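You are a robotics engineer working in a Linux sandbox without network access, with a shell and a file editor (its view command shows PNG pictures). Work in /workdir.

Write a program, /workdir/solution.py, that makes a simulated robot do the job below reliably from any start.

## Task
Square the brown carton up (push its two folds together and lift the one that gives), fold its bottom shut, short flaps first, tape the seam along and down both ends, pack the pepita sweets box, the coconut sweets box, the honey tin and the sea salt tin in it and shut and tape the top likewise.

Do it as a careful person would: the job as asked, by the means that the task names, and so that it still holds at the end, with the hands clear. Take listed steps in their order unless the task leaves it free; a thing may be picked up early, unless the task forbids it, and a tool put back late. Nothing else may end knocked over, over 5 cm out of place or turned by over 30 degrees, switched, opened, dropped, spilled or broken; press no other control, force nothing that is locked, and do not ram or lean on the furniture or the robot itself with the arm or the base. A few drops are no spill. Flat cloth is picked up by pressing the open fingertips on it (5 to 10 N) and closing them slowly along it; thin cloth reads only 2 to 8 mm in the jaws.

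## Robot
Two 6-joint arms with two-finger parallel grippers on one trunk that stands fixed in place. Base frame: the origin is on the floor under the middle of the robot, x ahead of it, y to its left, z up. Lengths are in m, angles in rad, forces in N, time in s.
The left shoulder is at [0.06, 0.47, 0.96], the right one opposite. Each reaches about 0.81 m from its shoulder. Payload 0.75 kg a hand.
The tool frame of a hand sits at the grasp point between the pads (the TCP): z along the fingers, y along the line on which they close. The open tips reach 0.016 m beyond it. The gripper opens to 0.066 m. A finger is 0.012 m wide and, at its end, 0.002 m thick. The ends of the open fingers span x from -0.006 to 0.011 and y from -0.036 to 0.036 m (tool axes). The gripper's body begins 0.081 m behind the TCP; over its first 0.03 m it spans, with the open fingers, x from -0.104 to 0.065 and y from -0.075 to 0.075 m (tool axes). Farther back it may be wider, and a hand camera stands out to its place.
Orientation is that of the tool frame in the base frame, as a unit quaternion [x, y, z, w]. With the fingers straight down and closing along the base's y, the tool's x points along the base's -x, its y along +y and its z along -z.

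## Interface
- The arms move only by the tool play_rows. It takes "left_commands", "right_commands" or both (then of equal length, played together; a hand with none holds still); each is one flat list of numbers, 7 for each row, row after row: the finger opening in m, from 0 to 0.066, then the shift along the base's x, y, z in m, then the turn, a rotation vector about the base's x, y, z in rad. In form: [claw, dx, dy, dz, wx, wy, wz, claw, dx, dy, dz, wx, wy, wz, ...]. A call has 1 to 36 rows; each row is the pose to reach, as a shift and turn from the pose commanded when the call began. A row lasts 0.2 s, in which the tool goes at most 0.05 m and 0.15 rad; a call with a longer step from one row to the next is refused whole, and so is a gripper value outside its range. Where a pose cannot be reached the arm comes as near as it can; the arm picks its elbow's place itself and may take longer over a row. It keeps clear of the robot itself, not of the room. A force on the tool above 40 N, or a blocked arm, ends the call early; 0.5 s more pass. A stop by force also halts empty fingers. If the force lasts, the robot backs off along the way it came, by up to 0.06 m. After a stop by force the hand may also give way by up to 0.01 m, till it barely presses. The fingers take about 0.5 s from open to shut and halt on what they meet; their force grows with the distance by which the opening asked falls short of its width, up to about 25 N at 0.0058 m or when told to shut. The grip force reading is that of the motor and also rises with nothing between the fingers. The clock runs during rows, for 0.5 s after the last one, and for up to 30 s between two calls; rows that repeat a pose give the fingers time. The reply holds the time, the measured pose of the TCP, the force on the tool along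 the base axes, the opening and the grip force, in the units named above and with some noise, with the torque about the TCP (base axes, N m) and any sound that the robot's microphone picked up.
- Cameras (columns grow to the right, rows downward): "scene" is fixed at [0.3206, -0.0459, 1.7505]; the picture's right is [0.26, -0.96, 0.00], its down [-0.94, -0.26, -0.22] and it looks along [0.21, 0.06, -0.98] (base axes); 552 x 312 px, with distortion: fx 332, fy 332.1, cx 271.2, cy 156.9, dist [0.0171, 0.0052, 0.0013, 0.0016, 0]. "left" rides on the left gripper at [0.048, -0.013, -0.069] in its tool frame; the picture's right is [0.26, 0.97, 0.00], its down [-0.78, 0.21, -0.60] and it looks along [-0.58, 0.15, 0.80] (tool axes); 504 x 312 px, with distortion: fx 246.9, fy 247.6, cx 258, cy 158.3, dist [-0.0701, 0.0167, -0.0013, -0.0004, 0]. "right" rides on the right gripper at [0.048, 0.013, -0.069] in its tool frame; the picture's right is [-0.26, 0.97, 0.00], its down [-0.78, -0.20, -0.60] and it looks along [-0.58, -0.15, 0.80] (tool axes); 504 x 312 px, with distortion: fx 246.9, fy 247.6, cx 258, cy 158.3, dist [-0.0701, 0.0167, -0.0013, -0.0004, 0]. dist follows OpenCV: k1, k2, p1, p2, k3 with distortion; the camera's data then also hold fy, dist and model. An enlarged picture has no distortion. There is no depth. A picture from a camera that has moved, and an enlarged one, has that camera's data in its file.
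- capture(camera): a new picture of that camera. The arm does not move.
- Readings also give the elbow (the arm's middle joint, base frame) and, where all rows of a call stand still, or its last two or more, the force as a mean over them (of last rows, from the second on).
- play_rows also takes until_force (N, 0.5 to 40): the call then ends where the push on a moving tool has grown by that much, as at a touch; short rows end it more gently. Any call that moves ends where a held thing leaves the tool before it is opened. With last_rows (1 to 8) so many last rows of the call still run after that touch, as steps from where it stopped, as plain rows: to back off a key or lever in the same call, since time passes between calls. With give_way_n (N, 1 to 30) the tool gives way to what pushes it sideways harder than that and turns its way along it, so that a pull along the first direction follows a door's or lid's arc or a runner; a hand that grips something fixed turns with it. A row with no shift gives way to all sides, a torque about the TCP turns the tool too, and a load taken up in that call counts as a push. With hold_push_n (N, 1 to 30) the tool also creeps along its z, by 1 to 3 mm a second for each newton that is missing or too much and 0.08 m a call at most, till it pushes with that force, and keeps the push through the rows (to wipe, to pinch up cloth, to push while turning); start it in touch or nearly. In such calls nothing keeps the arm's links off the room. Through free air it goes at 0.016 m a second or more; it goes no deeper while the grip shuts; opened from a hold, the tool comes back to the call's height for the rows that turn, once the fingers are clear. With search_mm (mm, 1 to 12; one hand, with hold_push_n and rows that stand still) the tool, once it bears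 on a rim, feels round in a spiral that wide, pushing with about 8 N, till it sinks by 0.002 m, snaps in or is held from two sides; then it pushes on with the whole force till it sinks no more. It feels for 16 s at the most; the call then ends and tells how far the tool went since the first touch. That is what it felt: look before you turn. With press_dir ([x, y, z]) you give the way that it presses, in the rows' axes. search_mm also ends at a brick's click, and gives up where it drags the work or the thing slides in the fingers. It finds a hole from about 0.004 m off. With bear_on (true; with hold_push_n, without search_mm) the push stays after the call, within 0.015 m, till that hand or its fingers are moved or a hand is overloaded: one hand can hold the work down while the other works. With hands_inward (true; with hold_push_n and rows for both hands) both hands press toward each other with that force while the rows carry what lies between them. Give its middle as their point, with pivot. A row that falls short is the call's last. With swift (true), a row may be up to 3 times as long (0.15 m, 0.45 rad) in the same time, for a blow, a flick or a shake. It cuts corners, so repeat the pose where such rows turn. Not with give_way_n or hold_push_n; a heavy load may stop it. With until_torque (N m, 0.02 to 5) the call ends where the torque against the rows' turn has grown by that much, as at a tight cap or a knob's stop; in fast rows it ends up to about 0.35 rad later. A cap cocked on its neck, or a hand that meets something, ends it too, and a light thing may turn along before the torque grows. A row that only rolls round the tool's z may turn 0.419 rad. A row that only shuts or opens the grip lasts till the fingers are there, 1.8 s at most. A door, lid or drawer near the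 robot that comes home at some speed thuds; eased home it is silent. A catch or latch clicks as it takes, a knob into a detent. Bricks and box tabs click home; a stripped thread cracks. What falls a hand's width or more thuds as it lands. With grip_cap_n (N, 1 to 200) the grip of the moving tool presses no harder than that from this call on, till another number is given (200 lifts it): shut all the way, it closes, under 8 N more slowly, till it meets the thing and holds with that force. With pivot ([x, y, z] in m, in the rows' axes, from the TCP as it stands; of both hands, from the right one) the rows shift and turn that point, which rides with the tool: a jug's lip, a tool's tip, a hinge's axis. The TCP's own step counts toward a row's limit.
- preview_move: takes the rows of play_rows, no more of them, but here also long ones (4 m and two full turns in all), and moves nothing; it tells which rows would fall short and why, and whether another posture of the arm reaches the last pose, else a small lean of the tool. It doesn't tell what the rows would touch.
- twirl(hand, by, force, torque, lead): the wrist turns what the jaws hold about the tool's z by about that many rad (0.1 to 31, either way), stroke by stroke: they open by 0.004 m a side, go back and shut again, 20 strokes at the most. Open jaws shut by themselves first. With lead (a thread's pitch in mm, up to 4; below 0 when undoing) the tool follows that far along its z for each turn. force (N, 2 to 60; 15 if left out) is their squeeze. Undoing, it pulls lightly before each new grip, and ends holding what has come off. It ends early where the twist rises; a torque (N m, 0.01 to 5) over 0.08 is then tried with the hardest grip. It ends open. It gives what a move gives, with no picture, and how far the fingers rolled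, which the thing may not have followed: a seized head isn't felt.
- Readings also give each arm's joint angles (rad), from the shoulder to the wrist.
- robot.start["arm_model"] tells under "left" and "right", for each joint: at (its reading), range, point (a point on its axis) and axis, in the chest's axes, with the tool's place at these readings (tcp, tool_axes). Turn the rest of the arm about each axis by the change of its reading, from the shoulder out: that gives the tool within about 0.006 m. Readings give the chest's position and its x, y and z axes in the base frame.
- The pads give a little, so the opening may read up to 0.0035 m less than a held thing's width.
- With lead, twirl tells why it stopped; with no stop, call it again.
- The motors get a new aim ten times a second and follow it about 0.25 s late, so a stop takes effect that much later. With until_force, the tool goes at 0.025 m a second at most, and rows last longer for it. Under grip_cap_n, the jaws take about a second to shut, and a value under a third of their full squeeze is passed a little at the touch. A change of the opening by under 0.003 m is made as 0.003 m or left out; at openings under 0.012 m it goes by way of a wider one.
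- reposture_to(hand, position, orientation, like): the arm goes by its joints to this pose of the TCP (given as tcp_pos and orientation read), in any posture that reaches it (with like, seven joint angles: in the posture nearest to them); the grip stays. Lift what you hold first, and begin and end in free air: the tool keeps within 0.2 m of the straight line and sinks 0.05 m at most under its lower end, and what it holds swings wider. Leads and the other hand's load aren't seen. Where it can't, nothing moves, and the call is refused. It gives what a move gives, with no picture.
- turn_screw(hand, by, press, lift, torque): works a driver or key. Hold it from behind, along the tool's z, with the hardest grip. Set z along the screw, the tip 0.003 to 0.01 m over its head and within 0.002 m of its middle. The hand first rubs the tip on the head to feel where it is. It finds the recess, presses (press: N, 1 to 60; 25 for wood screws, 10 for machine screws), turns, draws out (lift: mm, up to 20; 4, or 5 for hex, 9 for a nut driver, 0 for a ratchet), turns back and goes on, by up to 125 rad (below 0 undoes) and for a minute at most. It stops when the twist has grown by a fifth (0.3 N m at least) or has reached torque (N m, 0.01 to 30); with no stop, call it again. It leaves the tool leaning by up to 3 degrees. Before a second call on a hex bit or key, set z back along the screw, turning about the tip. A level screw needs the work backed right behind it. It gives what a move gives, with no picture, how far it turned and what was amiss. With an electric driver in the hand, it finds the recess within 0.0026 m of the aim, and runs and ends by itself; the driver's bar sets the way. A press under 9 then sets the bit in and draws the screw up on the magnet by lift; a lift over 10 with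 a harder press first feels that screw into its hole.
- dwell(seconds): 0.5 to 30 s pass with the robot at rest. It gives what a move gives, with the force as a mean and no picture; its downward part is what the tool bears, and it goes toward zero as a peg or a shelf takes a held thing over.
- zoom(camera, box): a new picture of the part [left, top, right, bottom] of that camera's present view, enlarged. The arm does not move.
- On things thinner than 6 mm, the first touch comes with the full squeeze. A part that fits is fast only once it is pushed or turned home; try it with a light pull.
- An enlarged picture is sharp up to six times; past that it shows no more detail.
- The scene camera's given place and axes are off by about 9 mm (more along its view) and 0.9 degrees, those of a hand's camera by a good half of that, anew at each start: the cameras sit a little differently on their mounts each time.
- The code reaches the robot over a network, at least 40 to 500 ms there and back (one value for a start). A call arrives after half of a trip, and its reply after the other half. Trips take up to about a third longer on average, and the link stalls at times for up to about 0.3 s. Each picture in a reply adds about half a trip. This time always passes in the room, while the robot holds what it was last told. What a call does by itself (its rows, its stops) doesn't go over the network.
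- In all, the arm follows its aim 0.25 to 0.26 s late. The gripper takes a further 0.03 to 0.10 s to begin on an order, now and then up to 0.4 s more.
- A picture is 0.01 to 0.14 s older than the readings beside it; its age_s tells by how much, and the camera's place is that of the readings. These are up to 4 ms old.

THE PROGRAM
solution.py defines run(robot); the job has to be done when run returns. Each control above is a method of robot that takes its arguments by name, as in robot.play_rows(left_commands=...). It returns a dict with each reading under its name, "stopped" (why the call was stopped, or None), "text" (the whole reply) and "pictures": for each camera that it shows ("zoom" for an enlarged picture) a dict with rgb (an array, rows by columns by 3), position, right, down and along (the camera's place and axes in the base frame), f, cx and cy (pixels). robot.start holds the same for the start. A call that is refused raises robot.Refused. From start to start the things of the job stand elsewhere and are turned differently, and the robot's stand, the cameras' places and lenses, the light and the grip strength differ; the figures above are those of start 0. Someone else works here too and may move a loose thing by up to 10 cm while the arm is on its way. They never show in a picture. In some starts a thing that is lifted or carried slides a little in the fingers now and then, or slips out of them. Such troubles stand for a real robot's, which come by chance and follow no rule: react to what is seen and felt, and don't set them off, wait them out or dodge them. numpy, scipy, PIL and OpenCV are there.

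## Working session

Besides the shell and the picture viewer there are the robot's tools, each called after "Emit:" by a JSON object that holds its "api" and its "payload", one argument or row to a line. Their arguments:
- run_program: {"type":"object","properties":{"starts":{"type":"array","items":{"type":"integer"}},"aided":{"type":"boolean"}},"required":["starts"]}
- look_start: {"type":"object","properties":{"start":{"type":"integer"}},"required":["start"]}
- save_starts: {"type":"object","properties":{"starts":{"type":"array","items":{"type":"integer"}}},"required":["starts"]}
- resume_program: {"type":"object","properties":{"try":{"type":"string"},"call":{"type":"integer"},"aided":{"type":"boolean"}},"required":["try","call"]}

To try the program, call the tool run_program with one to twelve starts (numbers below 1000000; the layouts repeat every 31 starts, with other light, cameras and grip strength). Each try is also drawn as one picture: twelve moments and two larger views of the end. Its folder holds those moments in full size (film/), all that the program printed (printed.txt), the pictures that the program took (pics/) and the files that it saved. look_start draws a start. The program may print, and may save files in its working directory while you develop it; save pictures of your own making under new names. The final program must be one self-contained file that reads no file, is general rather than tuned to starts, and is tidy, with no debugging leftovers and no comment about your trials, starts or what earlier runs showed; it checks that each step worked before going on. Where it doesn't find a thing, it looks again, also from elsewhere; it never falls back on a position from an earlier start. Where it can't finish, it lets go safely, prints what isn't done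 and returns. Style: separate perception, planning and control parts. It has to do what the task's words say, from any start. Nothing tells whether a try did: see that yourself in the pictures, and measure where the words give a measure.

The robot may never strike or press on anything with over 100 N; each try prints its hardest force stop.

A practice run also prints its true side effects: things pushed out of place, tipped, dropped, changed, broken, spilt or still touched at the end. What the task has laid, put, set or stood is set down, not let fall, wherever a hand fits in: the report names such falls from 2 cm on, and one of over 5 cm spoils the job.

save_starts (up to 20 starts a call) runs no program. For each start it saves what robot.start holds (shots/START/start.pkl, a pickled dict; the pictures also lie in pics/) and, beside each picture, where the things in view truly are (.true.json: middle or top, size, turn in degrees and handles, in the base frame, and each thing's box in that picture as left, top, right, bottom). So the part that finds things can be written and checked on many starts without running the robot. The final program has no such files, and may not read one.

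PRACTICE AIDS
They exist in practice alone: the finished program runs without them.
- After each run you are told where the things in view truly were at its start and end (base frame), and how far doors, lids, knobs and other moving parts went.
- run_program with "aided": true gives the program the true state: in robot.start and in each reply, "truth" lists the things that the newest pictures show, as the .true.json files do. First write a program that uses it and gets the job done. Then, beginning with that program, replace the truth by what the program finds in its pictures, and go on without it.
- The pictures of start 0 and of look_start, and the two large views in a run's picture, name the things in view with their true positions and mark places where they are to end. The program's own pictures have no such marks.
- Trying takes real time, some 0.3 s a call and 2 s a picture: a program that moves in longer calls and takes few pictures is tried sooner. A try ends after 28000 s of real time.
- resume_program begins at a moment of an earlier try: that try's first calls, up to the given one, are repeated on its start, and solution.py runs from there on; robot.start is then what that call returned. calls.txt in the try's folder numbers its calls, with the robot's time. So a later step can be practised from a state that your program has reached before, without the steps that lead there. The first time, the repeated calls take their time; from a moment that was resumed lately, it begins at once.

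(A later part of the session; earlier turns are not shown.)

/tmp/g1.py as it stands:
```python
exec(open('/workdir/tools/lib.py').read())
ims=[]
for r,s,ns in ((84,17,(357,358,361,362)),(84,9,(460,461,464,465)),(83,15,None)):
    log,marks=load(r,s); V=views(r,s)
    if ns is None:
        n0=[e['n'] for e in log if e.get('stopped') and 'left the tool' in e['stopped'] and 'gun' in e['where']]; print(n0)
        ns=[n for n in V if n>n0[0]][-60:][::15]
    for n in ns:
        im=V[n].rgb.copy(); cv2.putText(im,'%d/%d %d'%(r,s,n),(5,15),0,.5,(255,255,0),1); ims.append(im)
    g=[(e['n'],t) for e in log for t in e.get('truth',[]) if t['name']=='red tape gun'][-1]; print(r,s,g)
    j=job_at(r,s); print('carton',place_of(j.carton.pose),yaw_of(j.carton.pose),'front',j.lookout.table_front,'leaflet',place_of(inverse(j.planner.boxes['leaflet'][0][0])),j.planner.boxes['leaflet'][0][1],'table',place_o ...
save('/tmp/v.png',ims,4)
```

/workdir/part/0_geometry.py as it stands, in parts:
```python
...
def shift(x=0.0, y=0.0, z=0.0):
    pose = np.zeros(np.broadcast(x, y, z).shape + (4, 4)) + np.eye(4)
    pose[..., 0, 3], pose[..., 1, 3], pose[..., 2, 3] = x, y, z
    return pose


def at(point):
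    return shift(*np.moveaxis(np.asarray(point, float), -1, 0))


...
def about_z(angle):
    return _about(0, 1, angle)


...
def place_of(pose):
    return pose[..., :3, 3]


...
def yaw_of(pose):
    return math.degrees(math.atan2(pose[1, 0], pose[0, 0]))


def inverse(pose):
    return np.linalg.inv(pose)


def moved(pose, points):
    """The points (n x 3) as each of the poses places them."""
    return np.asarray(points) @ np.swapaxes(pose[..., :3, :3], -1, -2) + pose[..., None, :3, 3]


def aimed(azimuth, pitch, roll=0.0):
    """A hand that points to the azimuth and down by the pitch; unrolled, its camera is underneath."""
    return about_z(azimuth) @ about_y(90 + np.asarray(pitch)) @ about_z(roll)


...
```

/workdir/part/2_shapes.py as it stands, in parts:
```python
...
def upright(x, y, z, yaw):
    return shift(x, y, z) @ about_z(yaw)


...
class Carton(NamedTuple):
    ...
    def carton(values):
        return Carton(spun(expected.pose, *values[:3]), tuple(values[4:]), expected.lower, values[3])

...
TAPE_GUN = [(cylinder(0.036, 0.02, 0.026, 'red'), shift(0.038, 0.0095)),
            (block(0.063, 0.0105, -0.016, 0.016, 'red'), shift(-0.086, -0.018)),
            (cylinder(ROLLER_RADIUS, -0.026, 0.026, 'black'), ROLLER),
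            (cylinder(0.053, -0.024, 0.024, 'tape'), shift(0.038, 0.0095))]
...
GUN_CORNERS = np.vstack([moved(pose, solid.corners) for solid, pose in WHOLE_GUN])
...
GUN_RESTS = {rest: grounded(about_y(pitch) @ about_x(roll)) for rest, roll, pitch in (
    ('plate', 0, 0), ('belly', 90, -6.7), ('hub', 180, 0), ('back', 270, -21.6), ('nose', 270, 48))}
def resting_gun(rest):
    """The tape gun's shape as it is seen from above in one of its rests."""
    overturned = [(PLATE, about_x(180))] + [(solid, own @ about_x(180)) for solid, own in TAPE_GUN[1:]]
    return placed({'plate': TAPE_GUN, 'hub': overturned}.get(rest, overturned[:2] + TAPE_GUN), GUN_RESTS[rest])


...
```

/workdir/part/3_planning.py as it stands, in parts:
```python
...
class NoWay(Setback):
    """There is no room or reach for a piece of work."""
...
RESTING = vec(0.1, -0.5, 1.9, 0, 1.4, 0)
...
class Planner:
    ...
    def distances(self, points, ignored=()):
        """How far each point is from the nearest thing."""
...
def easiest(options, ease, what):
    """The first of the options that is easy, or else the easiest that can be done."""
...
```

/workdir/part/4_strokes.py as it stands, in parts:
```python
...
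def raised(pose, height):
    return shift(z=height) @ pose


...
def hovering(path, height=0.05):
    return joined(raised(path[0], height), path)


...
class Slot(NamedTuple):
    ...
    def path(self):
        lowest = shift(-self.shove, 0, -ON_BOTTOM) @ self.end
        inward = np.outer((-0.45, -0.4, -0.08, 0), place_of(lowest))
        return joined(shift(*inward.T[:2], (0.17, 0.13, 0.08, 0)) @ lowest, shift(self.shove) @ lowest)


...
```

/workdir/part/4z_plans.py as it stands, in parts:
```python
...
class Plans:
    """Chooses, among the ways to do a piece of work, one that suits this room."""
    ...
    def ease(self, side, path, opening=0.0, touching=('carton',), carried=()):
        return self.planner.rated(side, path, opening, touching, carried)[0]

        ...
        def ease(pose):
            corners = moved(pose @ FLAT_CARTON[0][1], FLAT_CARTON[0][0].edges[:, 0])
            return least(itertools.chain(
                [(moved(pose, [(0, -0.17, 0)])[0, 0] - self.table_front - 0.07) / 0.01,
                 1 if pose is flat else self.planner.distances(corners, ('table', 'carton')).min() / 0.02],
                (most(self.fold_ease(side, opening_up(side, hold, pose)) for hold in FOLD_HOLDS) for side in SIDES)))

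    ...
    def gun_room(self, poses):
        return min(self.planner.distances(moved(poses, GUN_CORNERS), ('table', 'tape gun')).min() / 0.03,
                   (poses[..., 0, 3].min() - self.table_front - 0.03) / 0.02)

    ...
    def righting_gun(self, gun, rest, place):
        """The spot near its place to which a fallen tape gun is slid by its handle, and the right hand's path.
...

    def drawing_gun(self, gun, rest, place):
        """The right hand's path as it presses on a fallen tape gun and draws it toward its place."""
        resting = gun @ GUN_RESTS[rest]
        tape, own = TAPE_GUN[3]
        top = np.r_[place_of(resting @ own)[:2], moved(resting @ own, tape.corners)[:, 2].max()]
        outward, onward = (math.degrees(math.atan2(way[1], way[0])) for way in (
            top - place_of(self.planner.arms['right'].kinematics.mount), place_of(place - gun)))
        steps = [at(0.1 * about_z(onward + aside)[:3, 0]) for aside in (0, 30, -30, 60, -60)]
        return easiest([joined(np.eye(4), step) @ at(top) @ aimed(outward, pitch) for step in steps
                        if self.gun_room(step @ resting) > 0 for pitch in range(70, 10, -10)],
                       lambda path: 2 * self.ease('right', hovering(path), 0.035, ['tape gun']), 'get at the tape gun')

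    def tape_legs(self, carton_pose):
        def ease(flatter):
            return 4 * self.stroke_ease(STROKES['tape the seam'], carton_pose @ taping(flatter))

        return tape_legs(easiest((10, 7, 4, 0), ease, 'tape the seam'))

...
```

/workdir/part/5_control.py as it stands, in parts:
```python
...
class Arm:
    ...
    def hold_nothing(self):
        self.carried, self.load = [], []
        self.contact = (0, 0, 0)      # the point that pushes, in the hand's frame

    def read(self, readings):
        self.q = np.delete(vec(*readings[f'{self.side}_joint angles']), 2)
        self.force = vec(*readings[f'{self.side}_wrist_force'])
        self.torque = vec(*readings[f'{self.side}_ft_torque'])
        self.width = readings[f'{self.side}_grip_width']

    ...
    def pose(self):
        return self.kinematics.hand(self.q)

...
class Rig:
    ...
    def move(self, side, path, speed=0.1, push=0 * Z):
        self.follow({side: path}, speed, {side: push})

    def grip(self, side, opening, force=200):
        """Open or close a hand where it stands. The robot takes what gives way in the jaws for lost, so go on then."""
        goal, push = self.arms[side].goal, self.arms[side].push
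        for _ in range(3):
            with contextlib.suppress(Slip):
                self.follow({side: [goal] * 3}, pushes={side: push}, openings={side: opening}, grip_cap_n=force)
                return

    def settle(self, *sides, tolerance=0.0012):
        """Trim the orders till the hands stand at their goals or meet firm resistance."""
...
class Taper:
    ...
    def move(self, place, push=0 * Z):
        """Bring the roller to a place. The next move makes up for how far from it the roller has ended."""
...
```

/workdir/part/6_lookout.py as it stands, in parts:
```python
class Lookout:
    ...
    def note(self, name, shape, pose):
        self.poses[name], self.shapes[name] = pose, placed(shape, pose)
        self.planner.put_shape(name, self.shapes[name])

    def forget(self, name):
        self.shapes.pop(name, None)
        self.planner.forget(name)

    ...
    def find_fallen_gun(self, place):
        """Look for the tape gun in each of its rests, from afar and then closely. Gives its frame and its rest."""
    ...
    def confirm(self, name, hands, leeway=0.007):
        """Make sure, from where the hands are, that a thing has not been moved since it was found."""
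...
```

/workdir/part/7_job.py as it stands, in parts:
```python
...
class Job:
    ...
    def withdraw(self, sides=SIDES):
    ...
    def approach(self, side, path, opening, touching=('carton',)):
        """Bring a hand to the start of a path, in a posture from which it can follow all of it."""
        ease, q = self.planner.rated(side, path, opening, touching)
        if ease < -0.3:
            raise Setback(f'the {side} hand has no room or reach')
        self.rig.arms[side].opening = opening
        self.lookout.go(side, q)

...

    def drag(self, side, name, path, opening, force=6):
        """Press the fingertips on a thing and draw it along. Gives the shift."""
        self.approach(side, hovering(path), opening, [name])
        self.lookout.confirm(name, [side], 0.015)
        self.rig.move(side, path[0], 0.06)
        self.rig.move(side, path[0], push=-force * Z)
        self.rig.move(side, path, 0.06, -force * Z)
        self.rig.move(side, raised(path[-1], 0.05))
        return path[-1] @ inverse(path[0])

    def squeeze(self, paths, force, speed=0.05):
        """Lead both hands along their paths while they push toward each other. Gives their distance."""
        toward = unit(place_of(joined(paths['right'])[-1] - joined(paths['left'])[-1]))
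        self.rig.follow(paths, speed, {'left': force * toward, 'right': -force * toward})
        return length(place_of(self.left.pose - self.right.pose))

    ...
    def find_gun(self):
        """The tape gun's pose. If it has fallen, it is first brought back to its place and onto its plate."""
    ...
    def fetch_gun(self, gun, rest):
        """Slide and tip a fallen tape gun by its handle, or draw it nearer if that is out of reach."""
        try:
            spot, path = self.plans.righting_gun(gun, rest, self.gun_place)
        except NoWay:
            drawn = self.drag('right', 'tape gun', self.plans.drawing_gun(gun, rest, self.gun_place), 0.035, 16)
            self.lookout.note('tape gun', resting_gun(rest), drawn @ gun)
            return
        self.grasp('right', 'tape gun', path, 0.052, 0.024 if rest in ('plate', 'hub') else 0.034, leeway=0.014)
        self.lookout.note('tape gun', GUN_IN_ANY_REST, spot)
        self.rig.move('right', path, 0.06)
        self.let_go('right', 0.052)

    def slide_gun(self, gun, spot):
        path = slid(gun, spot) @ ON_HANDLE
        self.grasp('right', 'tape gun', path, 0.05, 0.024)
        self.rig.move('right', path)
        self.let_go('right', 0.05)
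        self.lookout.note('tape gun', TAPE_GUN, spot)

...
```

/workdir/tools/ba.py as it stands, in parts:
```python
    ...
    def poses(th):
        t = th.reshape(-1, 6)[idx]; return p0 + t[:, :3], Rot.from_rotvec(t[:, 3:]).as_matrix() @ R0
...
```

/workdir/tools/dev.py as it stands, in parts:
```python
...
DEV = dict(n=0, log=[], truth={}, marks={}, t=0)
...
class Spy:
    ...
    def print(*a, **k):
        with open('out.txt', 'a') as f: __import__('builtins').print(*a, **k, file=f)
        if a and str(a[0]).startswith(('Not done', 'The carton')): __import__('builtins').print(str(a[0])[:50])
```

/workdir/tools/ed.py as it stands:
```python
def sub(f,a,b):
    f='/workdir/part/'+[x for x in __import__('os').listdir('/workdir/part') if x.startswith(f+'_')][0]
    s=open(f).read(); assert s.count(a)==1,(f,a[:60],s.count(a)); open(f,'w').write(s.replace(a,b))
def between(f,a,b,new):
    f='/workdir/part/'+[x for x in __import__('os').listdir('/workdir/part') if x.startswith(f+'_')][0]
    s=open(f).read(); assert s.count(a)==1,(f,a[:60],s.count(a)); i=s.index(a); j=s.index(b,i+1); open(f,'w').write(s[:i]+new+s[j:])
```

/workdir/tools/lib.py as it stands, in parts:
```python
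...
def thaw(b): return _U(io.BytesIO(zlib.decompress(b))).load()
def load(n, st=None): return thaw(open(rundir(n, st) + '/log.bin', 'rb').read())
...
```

```bash
cd /workdir && tools/mk final; grep -n "GUN_RESTS\|GUN_CORNERS\|TIPPING\|GUN_IN_ANY_REST\|def resting_gun\|def righting\|def hovering\|def pressing_box\|def pressing_flat\|def aimed\|def slid\|def spun\|def easiest\|def least\|def most" part/*.py; sed -n '/^TAPE_GUN/,/^def resting_gun/p' part/2_shapes.py | head -70; cat exp/g1.py; cat /tmp/sw.py
```

```text
part/0_geometry.py:99:def aimed(azimuth, pitch, roll=0.0):
part/2_shapes.py:204:def spun(pose, dx, dy, yaw):
part/2_shapes.py:262:GUN_CORNERS = np.vstack([moved(pose, solid.corners) for solid, pose in WHOLE_GUN])
part/2_shapes.py:267:    return shift(z=-GUN_HALF_THICK - moved(gun, GUN_CORNERS)[..., 2].min(-1)) @ gun
part/2_shapes.py:271:GUN_RESTS = {rest: grounded(about_y(pitch) @ about_x(roll)) for rest, roll, pitch in (
part/2_shapes.py:275:def resting_gun(rest):
part/2_shapes.py:278:    return placed({'plate': TAPE_GUN, 'hub': overturned}.get(rest, overturned[:2] + TAPE_GUN), GUN_RESTS[rest])
part/2_shapes.py:281:GUN_IN_ANY_REST = [part for rest in GUN_RESTS for part in resting_gun(rest)]
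part/2_shapes.py:308:                for rest, own in GUN_RESTS.items()
part/3_planning.py:139:def least(eases):
part/3_planning.py:149:def most(eases):
part/3_planning.py:159:def easiest(options, ease, what):
part/4_strokes.py:17:def hovering(path, height=0.05):
part/4_strokes.py:21:def slid(start, end, count=13):
part/4_strokes.py:59:def pressing_flat(lean):
part/4_strokes.py:178:TIPPING = {'plate': [0], 'belly': [-50, -42], 'hub': [82, 75], 'back': [50, 42], 'nose': [55, 42]}
part/4_strokes.py:181:def righting(gun, rest, spot, tip, hand):
part/4_strokes.py:183:    own = GUN_RESTS[rest]
part/4_strokes.py:321:def pressing_box(name, pitch):
part/4z_plans.py:129:        return min(self.planner.distances(moved(poses, GUN_CORNERS), ('table', 'tape gun')).min() / 0.03,
part/4z_plans.py:155:    def righting_gun(self, gun, rest, place):
part/4z_plans.py:165:                        if self.gun_room(slid(gun, spot)[3:] @ GUN_RESTS[rest]) > 0
part/4z_plans.py:166:                        for tip in TIPPING[rest] for pitch in (90, 70, 110, 50) for turn in (0, 180)),
part/4z_plans.py:172:        resting = gun @ GUN_RESTS[rest]
part/7_job.py:128:        self.lookout.note('tape gun', GUN_IN_ANY_REST, spot)
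part/7_job.py:132:    def slide_gun(self, gun, spot):
part/7_job.py:368:        def slide():
TAPE_GUN = [(cylinder(0.036, 0.02, 0.026, 'red'), shift(0.038, 0.0095)),
            (block(0.063, 0.0105, -0.016, 0.016, 'red'), shift(-0.086, -0.018)),
            (cylinder(ROLLER_RADIUS, -0.026, 0.026, 'black'), ROLLER),
            (cylinder(0.053, -0.024, 0.024, 'tape'), shift(0.038, 0.0095))]

PLATE = Solid([(-0.028, 0.027), (-0.028, -0.025), (0.07, -0.034), (0.147, 0.041), (0.141, 0.05)], 0.026, 0.029, 'steel')
WHOLE_GUN = [*TAPE_GUN, (PLATE, about_x(180)), (TAPE_GUN[0][0], TAPE_GUN[0][1] @ about_x(180))]
GUN_CORNERS = np.vstack([moved(pose, solid.corners) for solid, pose in WHOLE_GUN])


def grounded(gun):
    """The tape gun's poses raised or lowered till it touches the table, from a frame as high as the flat gun's."""
    return shift(z=-GUN_HALF_THICK - moved(gun, GUN_CORNERS)[..., 2].min(-1)) @ gun


# The ways in which a fallen tape gun may rest: rolled about its handle, and then pitched.
GUN_RESTS = {rest: grounded(about_y(pitch) @ about_x(roll)) for rest, roll, pitch in (
    ('plate', 0, 0), ('belly', 90, -6.7), ('hub', 180, 0), ('back', 270, -21.6), ('nose', 270, 48))}


def resting_gun(rest):


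def true_gun():
    t = [t for t in DEV['log'][-1]['truth'] if t['name'] == 'red tape gun']
    t = t[0] if t else DEV['truth']['red tape gun']
    return upright(*t['centre'], t['yaw'])


def main(job):
    rig = job.rig
    job.withdraw()
    gun = job.find_gun(); rig.view('scene'); bias = at(place_of(gun - true_gun())); home = upright(0.45, -0.6, gun[2, 3], 0)
    job.planner.forget('carton')
    job.slide_gun(gun, home)
    for pitch in (75, 55, 40, 25):
        for mode, force, opening in (('press', 16, 0.035), ('press', 7, 0.035), ('pinch', 6, 0.048)):
            try:
                gun = bias @ true_gun(); job.lookout.note('tape gun', TAPE_GUN, gun)
                top = place_of(gun @ shift(0.038, 0.0095, 0.025))
                start = at(top) @ aimed(10, pitch) @ shift(z=0.006 * (mode == 'pinch'))
                start = raised(start, top[2] - start[2, 3])
                path = joined(start, shift(x=-0.04) @ start, shift(-0.04, 0.04) @ start)
                job.approach('right', hovering(path), opening, ['tape gun'])
                rig.settle('right')
                rig.move('right', path[0], 0.06); rig.move('right', path[0], push=-force * Z)
                if mode == 'pinch': rig.grip('right', 0)
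                out = '%d %s %d w %.3f z %.4f' % (pitch, mode, force, job.right.width, job.right.pose[2, 3] - top[2])
                for p in path[1:]:
                    g0 = true_gun(); rig.move('right', p, 0.06, -force * Z)
                    out += ' | %s %.0f F %s w %.3f' % ((place_of(true_gun() - g0)[:2] * 1e3).round(), yaw_of(true_gun()), job.right.force.round(), job.right.width)
                print(out)
                if mode == 'pinch': rig.grip('right', opening)
                rig.move('right', raised(path[-1], 0.06))
                gun = bias @ true_gun(); job.lookout.note('tape gun', TAPE_GUN, gun)
                if length(place_of(gun - home)) > 0.03 or abs(yaw_of(gun)) > 20:
                    job.lookout.confirm = lambda *a: None
                    job.slide_gun(gun, home)
            except Setback as e:
                print(pitch, mode, 'setback', e); job.withdraw(['right'])
exec(open('/workdir/tools/lib.py').read())
rng=np.random.default_rng(int(sys.argv[1]))
for run,st in [(90,33),(89,16),(89,19),(90,39)][int(sys.argv[1])::2]:
    log,marks=load(run,st); calls=[e['n'] for e in log if 'shut' in e.get('tags',[])]
    for c in calls[:2]:
        job=thaw(marks[c])[0]; P=job.plans; L=job.lookout
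        for a in job.rig.arms.values(): a.q=a.goal_q=RESTING; a.hold_nothing()
        print(run,st,c,'front %.2f'%L.table_front,'carton',place_of(job.carton.pose),'place',place_of(job.gun_place),flush=True)
        n=0
        while n<10:
            roll=int(rng.choice([0,90,180,270])); gun=upright(job.carton.pose[0,3]+rng.uniform(-0.08,0.25),job.carton.pose[1,3]-rng.uniform(0.15,0.55),job.gun_place[2,3],rng.uniform(-180,180))
            cs=moved(gun@GUN_RESTS[roll],GUN_CORNERS)
            if job.planner.distances(cs,('table','tape gun')).min()<-0.01 or gun[0,3]<L.table_front+0.05: continue
            n+=1; out='  %3d %s %4.0f:'%(roll,place_of(gun)[:2].round(2),yaw_of(gun)); t=time.time()
            for k in range(4):
                L.note('tape gun',resting_gun(roll),gun)
                try: P.righting_gun(gun,roll,job.gun_place); out+=' right'; break
                except Setback:
                    try: path=P.drawing_gun(gun,roll,job.gun_place); gun=path[-1]@inverse(path[0])@gun; out+=' draw'
                    except Setback: out+=' FAIL'; break
            print(out,'%.0fs'%(time.time()-t),flush=True)
```

```bash
cd /workdir && cat part/3_planning.py; sed -n '/^def righting/,/^$/p;/^def hovering/,/^$/p;/^def pressing_box/,/^$/p' part/4_strokes.py
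```

```text
# ======================================================================================================
# Planning: reach, clearance and ways through free air
# ======================================================================================================

class Setback(Exception):
    """Something did not go as planned."""


class Unseen(Setback):
    """A thing is not found."""


class NoWay(Setback):
    """There is no room or reach for a piece of work."""


SIDES = ('left', 'right')
STRAIGHT_WRIST = 0.22      # nearer than this to straight, the wrist cannot follow rows
EASY = 0.8
RESTING = vec(0.1, -0.5, 1.9, 0, 1.4, 0)
ROBOT_STAND = {'platform': ((-0.4, -0.72, 0.79), (0.18, 0.72, 0.833)), 'mast': ((-0.4, -0.2, 0.8), (0.0, 0.2, 2.0))}


class Planner:
    """Knows what stands in the room, as boxes, and finds what the arms can do among it."""

    def __init__(self, arms):
        self.arms = arms
        self.boxes = {}
        self.random = np.random.default_rng(0)
        for name, corners in ROBOT_STAND.items():
            self.put(name, corners)

    def put(self, name, corners, pose=np.eye(4)):
        low, high = np.min(corners, 0), np.max(corners, 0)
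        self.boxes[name] = [(inverse(pose @ at((low + high) / 2)), (high - low) / 2)]

    def put_shape(self, name, shape):
        self.boxes[name] = [(inverse(pose @ at(solid.corners.mean(0))), np.ptp(solid.corners, axis=0) / 2)
                            for solid, pose in shape]

    def forget(self, name):
        self.boxes.pop(name, None)

    def distances(self, points, ignored=()):
        """How far each point is from the nearest thing."""
        nearest = np.full(points.shape[:-1], np.inf)
        for name in self.boxes.keys() - set(ignored):
            for into, half in self.boxes[name]:
                beyond = np.abs(points @ into[:3, :3].T + into[:3, 3]) - half
                nearest = np.minimum(nearest, length(np.maximum(beyond, 0)) + np.minimum(beyond.max(-1), 0))
        return nearest

    def gaps(self, side, q, opening, touching=(), other_arm=False, carried=()):
        """For each posture, how far each of the arm's balls is from the room, from the arm and from the other arm."""
        arm = self.arms[side]
        centres, radii = arm.kinematics.balls(q, opening, carried or arm.carried)
        gaps = self.distances(centres, touching) + 0.02 * bool(touching) * (radii <= 0.01)
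        foot = length(centres[..., 9:, :] - place_of(arm.kinematics.mount) + 0.1 * Z) - 0.115
        upper_arm = (length(centres[..., 9:, None, :] - centres[..., None, :4, :]) - radii[:4]).min(-1)
        gaps[..., 9:] = np.min([gaps[..., 9:], foot, upper_arm], 0)
        if other_arm:
            others, other_radii = self.arms[SIDES[side == 'left']].balls()
            gaps = np.minimum(gaps, (length(centres[..., None, :] - others) - other_radii).min(-1) - 0.01)
        return gaps - radii

    def clearance(self, *arguments, **options):
        return self.gaps(*arguments, **options).min(-1)

    def rated(self, side, path, opening, touching=(), carried=()):
        """The ease of a hand's path, up to 1 and below 0 if it cannot be done, and the posture to begin in."""
        path = np.reshape(path, (-1, 4, 4))
        arm, options = self.arms[side], [(-9.0, -9.0, None)]
        for q in arm.kinematics.postures(filled_in([np.concatenate([path[:1], path])], 0.02, 6)[0]):
            if np.isfinite(q).all():
                slack = min((q - JOINT_LOW).min() - 0.03, (JOINT_HIGH - q).min() - 0.03,
                            2 * (np.abs(q[:, 4]).min() - STRAIGHT_WRIST), 1 - np.abs(np.diff(q, axis=0)).max())
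                ease = min(slack / 0.25, 1)
                if ease > -1:
                    ease = min(ease, self.clearance(side, q, opening, touching, carried=carried).min() / 0.02)
                options.append((ease - 0.02 * np.abs(q[0] - arm.q).max(), ease, q[0]))
        return max(options, key=lambda option: option[0])[1:]

    def route(self, side, goal):
        """Postures that lead through free air from the arm's present one to the goal."""
        arm = self.arms[side]
        ends = np.array([arm.goal_q, goal])
        end_gaps = self.gaps(side, ends, arm.opening, other_arm=True)

        def free(q, margin):
            near_ends = (end_gaps - 0.003 + 0.03 * length(q[:, None] - ends)[..., None]).min(1)
            return (self.gaps(side, q, arm.opening, other_arm=True) > np.minimum(margin, near_ends)).all(1)

        for count, margin in ((0, 0.028), (150, 0.028), (400, 0.022), (700, 0.012), (700, 0.003)):
            nodes = ends[0] + self.random.uniform(-0.2, 1.2, (count, 1)).clip(0, 1) * (ends[1] - ends[0])
            nodes += self.random.normal(size=(count, 6)) * self.random.uniform(0.05, 0.7, (count, 1))
            usable = ((nodes > JOINT_LOW + 0.1) & (nodes < JOINT_HIGH - 0.1)).all(1) & (np.abs(nodes[:, 4]) > 0.35)
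            nodes = np.vstack([ends, nodes[usable & free(nodes, margin + 0.01)]])
            costs = length((nodes[:, None] - nodes) * [1, 1, 1, 0.5, 0.5, 0.3]) + 0.05
            checked = set()
            for _ in range(600):
                after = dijkstra(costs, indices=1, return_predecessors=True)[1]
                if after[0] < 0:
                    break
                way = [0]
                while way[-1] != 1:
                    way.append(after[way[-1]])
                for i, j in set(zip(way, way[1:])) - checked:
                    checked.add((i, j))
                    if not free(np.linspace(nodes[i], nodes[j], 2 + int(costs[i, j] / 0.03)), margin).all():
                        costs[i, j] = costs[j, i] = 0
                if costs[way[:-1], way[1:]].all():
                    return nodes[way]
        raise Setback(f'no free way for the {side} arm')

    def viewpoints(self, side, target, near, far, count=20000):
        """Free postures in which the hand's camera has the target in sight, and the camera's places."""
        low, high = vec(-0.6, -0.9, 0.7, -2.2, 0.45, -2.6), vec(1.3, 0.8, 2.5, 2.2, 1.9, 2.6)
        q = self.random.uniform(low, high, (count, 6))
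        hands = self.arms[side].kinematics.hand(q)
        eyes = moved(hands, [(0.046, 0, -0.085)])[:, 0]
        gaze = hands[:, :3, :3] @ unit(vec(-0.36, -0.08 * self.arms[side].kinematics.mirror, 0.93))
        distance = length(target - eyes)
        good = ((unit(target - eyes) * gaze).sum(1) > 0.96) & (distance > near) & (distance < far)
        good[good] = self.clearance(side, q[good], OPEN, other_arm=True) > 0.04
        return q[good], eyes[good]

    def tour(self, side, targets, stops):
        """So many viewpoints for each target, as different as can be in every joint, in a short order."""
        chosen = [self.arms[side].q]
        for q in [self.viewpoints(side, target, 0.3, 0.62, 60000)[0] for target in targets] * stops:
            chosen.append(q[length((q[:, None] - chosen) / q.std(0)).min(1).argmax()])
        ordered = [chosen.pop(0)]
        while chosen:
            ordered.append(chosen.pop(length(np.array(chosen) - ordered[-1]).argmin()))
        return ordered[1:]


def least(eases):
    """The least of the eases, which are not worked out further than to the first that cannot be done."""
    lowest = 1.0
    for ease in eases:
        lowest = min(lowest, ease)
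        if lowest <= 0:
            break
    return lowest


def most(eases):
    """The greatest of the eases, which are not worked out further than to the first easy one."""
    greatest = -9.0
    for ease in eases:
        greatest = max(greatest, ease)
        if greatest > EASY:
            break
    return greatest


def easiest(options, ease, what):
    """The first of the options that is easy, or else the easiest that can be done."""
    best, best_ease = None, 0.0
    for option in options:
        own = ease(option)
        if own > EASY:
            return option
        if own > best_ease * 1.1:
            best, best_ease = option, own
    if not best_ease:
        raise NoWay(f'no room or reach to {what}')
    return best


def hovering(path, height=0.05):
    return joined(raised(path[0], height), path)

def righting(gun, rest, spot, tip, hand):
    """A hand's path as it holds the handle of a tape gun in one of its rests, slides it to a spot and tips it."""
    own = GUN_RESTS[rest]
    held = own @ IN_FINGERS @ shift(-0.05 if rest == 'nose' else -0.015)
    hold = inverse(own) @ at(place_of(held)) @ hand @ shift(z=0.012)
    return joined(slid(gun, spot) @ own, spot @ grounded(about_x(np.linspace(0, tip, 7)) @ own)) @ hold

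def pressing_box(name, pitch):
    """The fingertips press on a box's lid, so near its far edge that it does not tip as they draw it along."""
    _, half_width, height = GOODS[name].corners.max(0)
    return shift(0, half_width - 0.01, height + 0.001) @ aimed(90, pitch)
```

```bash
cd /workdir && sed -n 15,30p part/4_strokes.py; sed -n 92,112p part/0_geometry.py; sed -n '/def settle/,/^$/p;/def grip/,/^$/p' part/5_control.py; sed -n '/def find_fallen_gun/,/^$/p;/def confirm/,/^$/p' part/6_lookout.py; grep -A14 "^75 press" runs/097_start22/out.txt | cut -c1-150; tail -22 runs/096_start24/printed.txt | cut -c1-140
```

```text
def hovering(path, height=0.05):
    return joined(raised(path[0], height), path)


def slid(start, end, count=13):
    """Poses from one to another that is shifted and turned about the upright."""
    part = np.linspace(0, 1, count)
    return at(part[:, None] * place_of(end - start)) @ spun(start, 0, 0, part * yaw_of(end @ inverse(start)))


def in_fold(side, hold, wall=0.0, tilt=0.0, gap=0.0):
    """A hand's closed tips in its fold, with the right wall lifted by `wall` and the lowest one by `tilt`."""
    (pitch, lean, along), (wall, tilt, gap) = hold, np.broadcast_arrays(np.radians(wall), np.radians(tilt), gap)
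    if side == 'left':


def moved(pose, points):
    """The points (n x 3) as each of the poses places them."""
    return np.asarray(points) @ np.swapaxes(pose[..., :3, :3], -1, -2) + pose[..., None, :3, 3]


def aimed(azimuth, pitch, roll=0.0):
    """A hand that points to the azimuth and down by the pitch; unrolled, its camera is underneath."""
    return about_z(azimuth) @ about_y(90 + np.asarray(pitch)) @ about_z(roll)


def filled_in(paths, step, turn):
    """Paths of equal length with poses put in, so that no step is over `step` m or `turn` degrees."""
    paths = [np.asarray(path) for path in paths]
    shifts = [np.diff(place_of(path), axis=0) for path in paths]
    turns = [turn_of(path[1:] @ inverse(path[:-1])) for path in paths]
    counts = np.maximum(length(np.array(shifts)) / step, np.degrees(length(np.array(turns))) / turn)
    counts = np.maximum(np.ceil(counts.max(axis=0) - 1e-6), 1).astype(int)
    leg = np.repeat(np.arange(len(counts)), counts)
    part = np.concatenate([np.arange(1, n + 1) / n for n in counts])[:, None]
    def grip(self, side, opening, force=200):
        """Open or close a hand where it stands. The robot takes what gives way in the jaws for lost, so go on then."""
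        goal, push = self.arms[side].goal, self.arms[side].push
        for _ in range(3):
            with contextlib.suppress(Slip):
                self.follow({side: [goal] * 3}, pushes={side: push}, openings={side: opening}, grip_cap_n=force)
                return

    def settle(self, *sides, tolerance=0.0012):
        """Trim the orders till the hands stand at their goals or meet firm resistance."""
        for _ in range(3):
            arms = [arm for arm in map(self.arms.get, sides)
                    if length(place_of(arm.goal - arm.pose)) > tolerance and length(arm.force) < 10]
            for arm in arms:
                arm.trim = arm.trim + 0.8 * np.clip(arm.goal_q - arm.q, -0.03, 0.03)
                arm.heading = np.clip(arm.heading + (arm.goal_q - arm.q) / 0.004, -1, 1)
            if arms:
                self.follow({arm.side: arm.goal for arm in arms}, pushes={arm.side: arm.push for arm in arms})

    def find_fallen_gun(self, place):
        """Look for the tape gun in each of its rests, from afar and then closely. Gives its frame and its rest."""
        last, table = place_of(self.poses['tape gun']), self.bare_table()
        for look, point in enumerate((last, place_of(place), last + 0.22 * X)):
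            views = self.screened(self.views_of(point, 0.29, ['right'], look > 0, 0.9), 'tape gun')
            match, pose, rest = fallen_gun(views, reddest(views, table) + GUN_HALF_THICK * Z, 0.14, 0.02, table)
            print('fallen', rest, place_of(pose), '%.0f %.2f' % (yaw_of(pose), match))  # dev
            self.note('tape gun', resting_gun(rest), pose)
            views = self.screened(views[:1] + self.views_of(place_of(pose), 0.17, ['right'], look > 0, 0.9), 'tape gun')
            match, pose, rest = fallen_gun(views, place_of(pose), 0.06, 0.01, table)
            print('fallen', rest, place_of(pose), '%.0f %.2f' % (yaw_of(pose), match), DEV['truth'].get('red tape gun'))  # dev
            if match > 0.45 - 0.05 * look:
                self.note('tape gun', resting_gun(rest), pose)
                return pose, rest
        raise Unseen('the tape gun is not to be seen')

    def confirm(self, name, hands, leeway=0.007):
        """Make sure, from where the hands are, that a thing has not been moved since it was found."""
        corners = np.vstack([moved(pose, solid.corners) for solid, pose in self.shapes[name]])
        views = [self.rig.view(side) for side in hands]
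        views.append(self.scene_view(corners.mean(0), 0.03 + np.ptp(corners, axis=0).max() / 2))
        offset, match = displacement(self.shapes[name], self.screened(views, name))
        if length(offset) > leeway or match < 0.15:
            print('confirm', name, offset * 1e3, match)  # dev
            raise Setback(f'the {name} has been moved')

75 press 7 w 0.035 z 0.0042 | [-34.  -1.] -1 F [ 5. -1.  6.] w 0.035 | [-3. 34.] 0 F [ 0. -3.  5.] w 0.035
75 pinch 6 w 0.028 z 0.0041 | [-35.   1.] -1 F [4. 0. 5.] w 0.028 | [-3. 33.] -1 F [ 0. -3.  6.] w 0.028
55 press 16 w 0.035 z 0.0074 | [-37.   2.] 1 F [ 5. -0. 10.] w 0.035 | [-3. 29.] 0 F [ 1. -4. 12.] w 0.035
55 press 7 w 0.035 z 0.0073 | [-35.   1.] -1 F [ 4. -1.  6.] w 0.036 | [-1. 30.] -1 F [ 2. -4. 10.] w 0.035
55 pinch 6 w 0.028 z 0.0070 | [-41.   2.] 1 F [2. 0. 6.] w 0.028 | [-1. 30.] -1 F [ 1. -4.  8.] w 0.028
40 press 16 w 0.035 z 0.0079 | [-1.  0.] 0 F [ 1. -1. 14.] w 0.035 | [0. 0.] 0 F [ 2. -2. 13.] w 0.035
40 press 7 w 0.035 z 0.0074 | [0. 0.] 0 F [ 1. -0.  7.] w 0.035 | [0. 0.] 0 F [ 0. -1.  9.] w 0.035
40 pinch 6 w 0.027 z 0.0080 | [-38.   2.] 0 F [ 2. -1.  6.] w 0.027 | [-4. 35.] -1 F [ 0. -4.  6.] w 0.027
25 press 16 w 0.035 z 0.0095 | [0. 0.] -1 F [ 0.  0. 14.] w 0.035 | [0. 1.] -1 F [ 1.  1. 15.] w 0.035
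25 press 7 w 0.035 z 0.0087 | [0. 0.] -1 F [ 0. -0. 10.] w 0.035 | [0. 0.] -1 F [ 1. -1.  8.] w 0.035
25 pinch 6 w 0.028 z 0.0086 | [-38.   0.] -1 F [4. 1. 8.] w 0.028 | [-3. 33.] -2 F [ 0. -4.  8.] w 0.027
Done: find the things
Done: make room
Setback: no room or reach to square the carton up
Done: square the carton up
Done: stand it up
The tape gun has slipped from the hand.
Setback: the strip of tape is not whole
Setback: no room or reach to get at the tape gun
Setback: no room or reach to get at the tape gun
Setback: no room or reach to get at the tape gun
Setback: no room or reach to get at the tape gun
Not done: shut and tape its bottom; turn it over; move it to be packed; pack the honey tin; pack the sea salt tin; pack the coconut sweets b
```

```bash
cd /workdir && cat > /tmp/e1.py <<'EOF'
exec(open('/workdir/tools/ed.py').read())
sub('4_', '''def righting(gun, rest, spot, tip, hand):''', '''def atop_gun(resting, azimuth, pitch):
    """The fingertips on top of a fallen tape gun's roll: astride of the hub's boss, if that points up."""
    tape, own = TAPE_GUN[3]
    top = np.r_[place_of(resting @ own)[:2], moved(resting @ own, tape.corners)[:, 2].max() + 0.004]
    return at(top) @ aimed(azimuth, pitch) @ shift(z=0.006)


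def righting(gun, rest, spot, tip, hand):''')
between('4z', '    def drawing_gun(', '    def tape_legs(', '''    def drawing_gun(self, gun, rest, place):
        """The right hand's path as it draws a fallen tape gun toward its place. Only a pinch holds at a flat slant."""
        resting, way = gun @ GUN_RESTS[rest], place_of(place - gun)
        room, onward = min(self.gun_room(resting), 0) - 0.1, math.degrees(math.atan2(way[1], way[0]))
        slides = [at(np.linspace(0, 0.12, 5)[:, None] * about_z(onward + aside)[:3, 0])
                  for aside in (0, 25, -25, 50, -50, 75, -75)]
        return easiest((slide @ atop_gun(resting, azimuth, pitch) for slide in slides if self.gun_room(slide @ resting) > room
                        for pitch in ((72, 57, 42, 28) if rest == 'plate' else (72, 57, 50))
                        for azimuth in range(-45, 136, 20)),
                       lambda path: 2 * self.ease('right', hovering(path), 0.05, ['tape gun']), 'get at the tape gun')

''')
between('7', '    def drag(', '    def squeeze(', '''    def drag(self, side, name, path, opening, force=6, pinching=False):
        """Press the fingertips on a thing and draw it along. Gives the shift."""
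        self.approach(side, hovering(path), opening, [name])
        self.rig.settle(side)
        self.lookout.confirm(name, [side], 0.015)
        self.rig.move(side, path[0], 0.06)
        self.rig.move(side, path[0], push=-force * Z)
        if pinching:
            self.rig.grip(side, 0)
        self.rig.move(side, path, 0.06, -force * Z)
        if pinching:
            self.rig.grip(side, opening)
        self.rig.move(side, raised(path[-1], 0.05))
        return path[-1] @ inverse(path[0])

''')
sub('7', '''            drawn = self.drag('right', 'tape gun', self.plans.drawing_gun(gun, rest, self.gun_place), 0.035, 16)
''', '''            path, boss_up = self.plans.drawing_gun(gun, rest, self.gun_place), rest == 'plate'
            drawn = self.drag('right', 'tape gun', path, 0.05 if boss_up else 0.035, 6 if boss_up else 10, boss_up)
''')
EOF
cat tools/ed.py; python3 /tmp/e1.py; awk 'length>124{print FILENAME": "FNR}' part/*.py; grep -n "gun" runs/096_start24/*.txt | head; ls runs/096_start24
```

```text
def sub(f,a,b):
    f='/workdir/part/'+[x for x in __import__('os').listdir('/workdir/part') if x.startswith(f+'_')][0]
    s=open(f).read(); assert s.count(a)==1,(f,a[:60],s.count(a)); open(f,'w').write(s.replace(a,b))
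def between(f,a,b,new):
    f='/workdir/part/'+[x for x in __import__('os').listdir('/workdir/part') if x.startswith(f+'_')][0]
    s=open(f).read(); assert s.count(a)==1,(f,a[:60],s.count(a)); i=s.index(a); j=s.index(b,i+1); open(f,'w').write(s[:i]+new+s[j:])
part/5_control.py: 273
part/6_lookout.py: 130
runs/096_start24/printed.txt:6:The tape gun has slipped from the hand.
runs/096_start24/printed.txt:8:Setback: no room or reach to get at the tape gun
runs/096_start24/printed.txt:9:Setback: no room or reach to get at the tape gun
runs/096_start24/printed.txt:10:Setback: no room or reach to get at the tape gun
runs/096_start24/printed.txt:11:Setback: no room or reach to get at the tape gun
runs/096_start24/printed.txt:12:Not done: shut and tape its bottom; turn it over; move it to be packed; pack the honey tin; pack the sea salt tin; pack the coconut sweets box; pack the pepita sweets box; shut and tape its top; put the tape gun back
calls.txt
film
film.png
pics
printed.txt
solution.pyTraceback (most recent call last):
  File "/tmp/e1.py", line 2, in <module>
    sub('4_', '''def righting(gun, rest, spot, tip, hand):''', '''def atop_gun(resting, azimuth, pitch):
    ~~~^^^^^^^^^^^^^^^^^^^^^^^^^^^^^^^^^^^^^^^^^^^^^^^^^^^^^^^^^^^^^^^^^^^^^^^^^^^^^^^^^^^^^^^^^^^^^^^^^
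        """The fingertips on top of a fallen tape gun's roll: astride of the hub's boss, if that points up."""
        ^^^^^^^^^^^^^^^^^^^^^^^^^^^^^^^^^^^^^^^^^^^^^^^^^^^^^^^^^^^^^^^^^^^^^^^^^^^^^^^^^^^^^^^^^^^^^^^^^^^^^^
    ...<4 lines>...
    
    
    def righting(gun, rest, spot, tip, hand):''')
    ^^^^^^^^^^^^^^^^^^^^^^^^^^^^^^^^^^^^^^^^^^^^^
  File "<string>", line 2, in sub
IndexError: list index out of range
```

```bash
cd /workdir && sed -i "s/sub('4_',/sub('4',/" /tmp/e1.py && python3 /tmp/e1.py; awk 'length>124 && !/# dev$/{print FILENAME": "FNR}' part/*.py; cat > /tmp/sw.py <<'EOF'
exec(open('/workdir/tools/lib.py').read())
rng=np.random.default_rng(int(sys.argv[1]))
for run,st in [(90,33),(89,16),(89,19),(90,39)][int(sys.argv[1])::2]:
    log,marks=load(run,st); calls=[e['n'] for e in log if 'shut' in e.get('tags',[])]
    for c in calls[:2]:
        job=thaw(marks[c])[0]; P=job.plans; L=job.lookout
        for a in job.rig.arms.values(): a.q=a.goal_q=RESTING; a.hold_nothing()
        print(run,st,c,'front %.2f'%L.table_front,'carton',place_of(job.carton.pose),'place',place_of(job.gun_place),flush=True)
        n=0
        while n<8:
            rest=str(rng.choice(['plate','plate','belly','hub','back'])); gun=upright(job.carton.pose[0,3]+rng.uniform(-0.08,0.22),job.carton.pose[1,3]-rng.uniform(0.1,0.35),job.gun_place[2,3],rng.uniform(-180,180))
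            cs=moved(gun@GUN_RESTS[rest],GUN_CORNERS)
            if job.planner.distances(cs,('table','tape gun')).min()<-0.01 or gun[0,3]<L.table_front+0.05: continue
            n+=1; out='  %5s %s %4.0f:'%(rest,place_of(gun)[:2].round(2),yaw_of(gun)); t=time.time()
            for k in range(4):
                L.note('tape gun',resting_gun(rest),gun)
                try: P.righting_gun(gun,rest,job.gun_place); out+=' right'; break
                except Setback:
                    try: path=P.drawing_gun(gun,rest,job.gun_place); gun=path[-1]@inverse(path[0])@gun; out+=' draw%.0f'%np.degrees(np.arcsin(-path[0,2,2]))
                    except Setback: out+=' FAIL'; break
            print(out,'%.0fs'%(time.time()-t),flush=True)
EOF
tools/mk; (timeout 400 python3 /tmp/sw.py 0 > /tmp/sw0.txt 2>&1 &  timeout 400 python3 /tmp/sw.py 1 > /tmp/sw1.txt 2>&1; wait); cat /tmp/sw0.txt /tmp/sw1.txt
```

```text
part/4z_plans.py: 176
90 33 346 front 0.38 carton [ 0.4757 -0.0932  0.8497] place [ 0.573  -0.5811  0.7582]
   back [ 0.48 -0.2 ] -174: draw72 right 1s
    hub [ 0.64 -0.42]   38: right 0s
   back [ 0.56 -0.43]  114: right 0s
    hub [ 0.45 -0.41]   15: right 0s
    hub [ 0.49 -0.3 ] -170: draw72 right 1s
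  plate [ 0.6  -0.36]   42: right 0s
  plate [ 0.51 -0.44]  173: right 0s
  plate [ 0.59 -0.37]  -40: right 0s
90 33 905 front 0.38 carton [ 0.4841 -0.1004  0.7832] place [ 0.573  -0.5811  0.7582]
    hub [ 0.44 -0.38]    9: right 0s
  plate [ 0.55 -0.42]  156: right 0s
  plate [ 0.51 -0.34]  -64: right 0s
    hub [ 0.51 -0.3 ]  140: right 0s
  belly [ 0.47 -0.36] -150: right 0s
  plate [ 0.64 -0.26]  136: draw72 right 0s
   back [ 0.64 -0.26] -161: draw72 right 1s
  belly [ 0.53 -0.25] -147: draw72 right 0s
89 19 331 front 0.23 carton [ 0.4561 -0.151   0.8496] place [ 0.3991 -0.677   0.7581]
    hub [ 0.47 -0.42] -108: right 0s
  belly [ 0.65 -0.36]  164: draw72 right 1s
    hub [ 0.53 -0.36]   43: right 0s
   back [ 0.53 -0.38]  103: right 0s
  plate [ 0.6  -0.43]  156: right 0s
  belly [ 0.41 -0.43]  154: right 0s
    hub [ 0.38 -0.47]  173: right 0s
  plate [ 0.62 -0.37]  -96: right 0s
89 19 893 front 0.23 carton [ 0.4892 -0.1422  0.7831] place [ 0.3991 -0.677   0.7581]
   back [ 0.65 -0.47]  -84: right 1s
  belly [ 0.54 -0.47] -165: right 0s
  belly [ 0.63 -0.4 ] -170: draw72 right 0s
   back [ 0.41 -0.43]    5: right 0s
    hub [ 0.51 -0.35]  168: right 0s
  plate [ 0.58 -0.31]  -93: draw72 right 1s
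  plate [ 0.48 -0.27]  -76: draw72 right 0s
   back [ 0.59 -0.38]  111: right 0s
89 16 285 front 0.32 carton [ 0.4336 -0.0873  0.8504] place [ 0.534  -0.6225  0.7589]
  belly [ 0.45 -0.29]  118: right 0s
  plate [ 0.52 -0.19]   91: right 0s
  belly [ 0.52 -0.27]  104: right 0s
  plate [ 0.49 -0.22]  -35: draw72 right 1s
  plate [ 0.41 -0.25]   90: right 0s
  plate [ 0.5  -0.43]  166: right 0s
  plate [ 0.57 -0.32]  -80: right 0s
  plate [ 0.54 -0.38]   41: right 0s
89 16 825 front 0.32 carton [ 0.4833 -0.1059  0.7839] place [ 0.534  -0.6225  0.7589]
    hub [ 0.42 -0.34]  -15: right 0s
   back [ 0.42 -0.37]  127: right 0s
  plate [ 0.48 -0.42]    3: right 0s
  belly [ 0.56 -0.39] -127: right 0s
  belly [ 0.61 -0.4 ] -111: right 0s
  plate [ 0.66 -0.43]  -10: right 0s
   back [ 0.49 -0.21]   52: right 0s
  plate [ 0.65 -0.28] -103: draw72 right 0s
90 39 283 front 0.28 carton [ 0.4383 -0.0909  0.8475] place [ 0.4794 -0.7007  0.756 ]
    hub [ 0.55 -0.39]  167: right 0s
   back [ 0.5  -0.41]  -28: right 0s
  plate [ 0.54 -0.2 ]   62: right 0s
   back [ 0.43 -0.38] -104: right 0s
   back [ 0.38 -0.4 ] -121: right 0s
   back [ 0.47 -0.27]   69: right 0s
    hub [ 0.48 -0.19]  -86: draw72 right 1s
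  plate [ 0.48 -0.22]   48: right 0s
90 39 859 front 0.28 carton [ 0.504  -0.0997  0.781 ] place [ 0.4794 -0.7007  0.756 ]
  plate [ 0.5  -0.26] -154: draw72 right 0s
  plate [ 0.54 -0.3 ]   59: right 0s
  belly [ 0.6  -0.41]   82: right 0s
  belly [ 0.53 -0.31]  -48: right 0s
  plate [ 0.48 -0.27]  -67: right 0s
  plate [ 0.52 -0.34]  170: right 0s
  belly [ 0.57 -0.25] -132: draw72 right 0s
  plate [ 0.58 -0.4 ]  -74: right 0s
```

```bash
cd /workdir && cat > /tmp/e2.py <<'EOF'
exec(open('/workdir/tools/ed.py').read())
sub('4z', '''        return easiest((slide @ atop_gun(resting, azimuth, pitch) for slide in slides if self.gun_room(slide @ resting) > room
                        for pitch in ((72, 57, 42, 28) if rest == 'plate' else (72, 57, 50))
                        for azimuth in range(-45, 136, 20)),
''', '''        holds = [atop_gun(resting, azimuth, pitch) for pitch in ((72, 57, 42, 28) if rest == 'plate' else (72, 57, 50))
                 for azimuth in range(-45, 136, 20)]
        return easiest((slide @ hold for slide in slides if self.gun_room(slide @ resting) > room for hold in holds),
''')
EOF
python3 /tmp/e2.py; awk 'length>124 && !/# dev$/{print FILENAME": "FNR}' part/*.py
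cat > exp/g2.py <<'EOF'
def true_gun():
    t = [t for t in DEV['log'][-1]['truth'] if t['name'] == 'red tape gun']
    t = t[0] if t else DEV['truth']['red tape gun']
    return upright(*t['centre'], t['yaw'])


def no_way(*a):
    raise NoWay('test')


def main(job):
    job.withdraw()
    job.planner.forget('carton')
    gun = job.find_gun()
    job.slide_gun(gun, upright(0.55, -0.42, gun[2, 3], 50))
    job.withdraw(['right'])
    real = Plans.righting_gun
    gun, rest = job.lookout.find_fallen_gun(job.gun_place)
    g0 = true_gun()
    Plans.righting_gun = no_way
    job.fetch_gun(gun, rest)
    Plans.righting_gun = real
    job.withdraw(['right'])
    print('drawn', place_of(true_gun() - g0), yaw_of(true_gun()), 'noted', place_of(job.lookout.poses['tape gun'] - gun))
    job.gun_fallen = True
    print('found', place_of(job.find_gun()), place_of(true_gun()), yaw_of(true_gun()), place_of(job.gun_place))
EOF
tools/mk exp/g2.py 94/22:102
```

```text
(no output)
```

Emit:
{"api": "resume_program", "payload": {
  "try": "094_start22",
  "call": 102,
  "aided": true
}}

```text
start 22: the program ran to its end; ended at 314 s after 74 calls; force stops 0; side effects: none; picture: runs/098_start22/film.png
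truly, at the start (base frame, m): brown carton middle [0.411, -0.177, 0.732], turned -98.0 degrees; pepita sweets box middle [0.572, 0.102, 0.753], turned -167.0 degrees; brown carton inside top [0.367, -0.171, 0.803], turned -98.0 degrees; coconut sweets box middle [0.444, 0.163, 0.758], turned -159.0 degrees; honey tin middle [0.545, 0.194, 0.759], turned -163.0 degrees; sea salt tin middle [0.472, 0.072, 0.759], turned -163.0 degrees; brown carton left wall middle [0.416, -0.147, 0.738], turned to 2.0 degrees (shut 90.0, open 0.0); brown carton left bottom flap middle [0.334, -0.135, 0.738], turned to 0.0 degrees (shut 90.0, open 0.0); brown carton front bottom flap middle [0.326, -0.164, 0.732], turned to 0.0 degrees (shut 90.0, open 0.0); brown carton left top flap middle [0.497, -0.159, 0.738], turned to 0.0 degrees (shut 90.0, open 0.0); brown carton front top flap middle [0.497, -0.19, 0.732], turned to 0.0 degrees (shut 90.0, open 0.0); brown carton back wall middle [0.391, -0.316, 0.741], turned to 178.0 degrees (shut 90.0, open 0.0); brown carton back bottom flap middle [0.305, -0.303, 0.741], turned to 0.0 degrees (shut 90.0, open 0.0); parts board middle [0.511, 0.133, 0.734], turned -163.0 degrees; brown carton back top flap middle [0.476, -0.328, 0.741], turned to 0.0 degrees (shut 90.0, open 0.0); carton leaflet middle [0.788, -0.121, 0.863], turned -90.0 degrees
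truly, at the end (base frame, m): pepita sweets box middle [0.572, 0.102, 0.753], turned -167.0 degrees; brown carton inside top [0.367, -0.171, 0.803], turned -98.0 degrees; coconut sweets box middle [0.444, 0.163, 0.758], turned -159.0 degrees; honey tin middle [0.545, 0.194, 0.759], turned -163.0 degrees; sea salt tin middle [0.472, 0.072, 0.759], turned -163.0 degrees; red tape gun middle [0.499, -0.664, 0.759], turned -1.0 degrees
truly, parts that move: brown carton left wall turns from 90 (shut) to 0 (open) degrees: 2 at the start, 2 to 2 on the way, 2 at the end; brown carton left bottom flap turns from 90 (shut) to 0 (open) degrees: 0 at the start, 0 to 0 on the way, 0 at the end; brown carton front bottom flap turns from 90 (shut) to 0 (open) degrees: 0 at the start, 0 to 0 on the way, 0 at the end; brown carton left top flap turns from 90 (shut) to 0 (open) degrees: 0 at the start, 0 to 0 on the way, 0 at the end; brown carton front top flap turns from 90 (shut) to 0 (open) degrees: 0 at the start, 0 to 0 on the way, 0 at the end; brown carton back wall turns from 90 (shut) to 0 (open) degrees: 178 at the start, 178 to 178 on the way, 178 at the end; brown carton back bottom flap turns from 90 (shut) to 0 (open) degrees: 0 at the start, 0 to 0 on the way, 0 at the end; brown carton back top flap turns from 90 (shut) to 0 (open) degrees: 0 at the start, 0 to 0 on the way, 0 at the end
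```

```bash
cd /workdir && tail -8 runs/098_start22/out.txt | cut -c1-220; tools/mk; (timeout 500 tools/dry 3 | tail -3 | cut -c1-160); tools/mk final; rm -rf backup/part_099; cp -r part backup/part_099; python3 -m pyflakes solution.py; grep -c "# dev" solution.py
```

```text
132 SETBACK test fetch_gun:2249
drawn [-0.025 -0.115  0.   ] 40.0 noted [-0.021 -0.118  0.   ]
fallen plate [ 0.531 -0.545  0.759] 41 0.79
fallen plate [ 0.53  -0.545  0.759] 41 0.81 {'name': 'red tape gun', 'centre': [0.52, -0.548, 0.759], 'size': [0.307, 0.125, 0.058], 'yaw': 40.0, 'tilt': 0, 'foot_top_z': [0.73, 0.788], 'handles': [[0.459, -0.621, 0.759]
fallen plate [ 0.511 -0.66   0.759] 0 0.79
fallen plate [ 0.511 -0.661  0.759] 0 0.79 {'name': 'red tape gun', 'centre': [0.499, -0.664, 0.759], 'size': [0.307, 0.125, 0.058], 'yaw': -1.0, 'tilt': 0, 'foot_top_z': [0.73, 0.788], 'handles': [[0.406, -0.68, 0.759]]
found [ 0.511 -0.661  0.759] [ 0.499 -0.664  0.759] -1.0 [ 0.512 -0.661  0.759]
calls 176 t 313.3
f100 f100 pDone: put the tape gun back
The carton is packed and taped shut.
calls 697 t 1228
0
python3.13: No module named pyflakes
```

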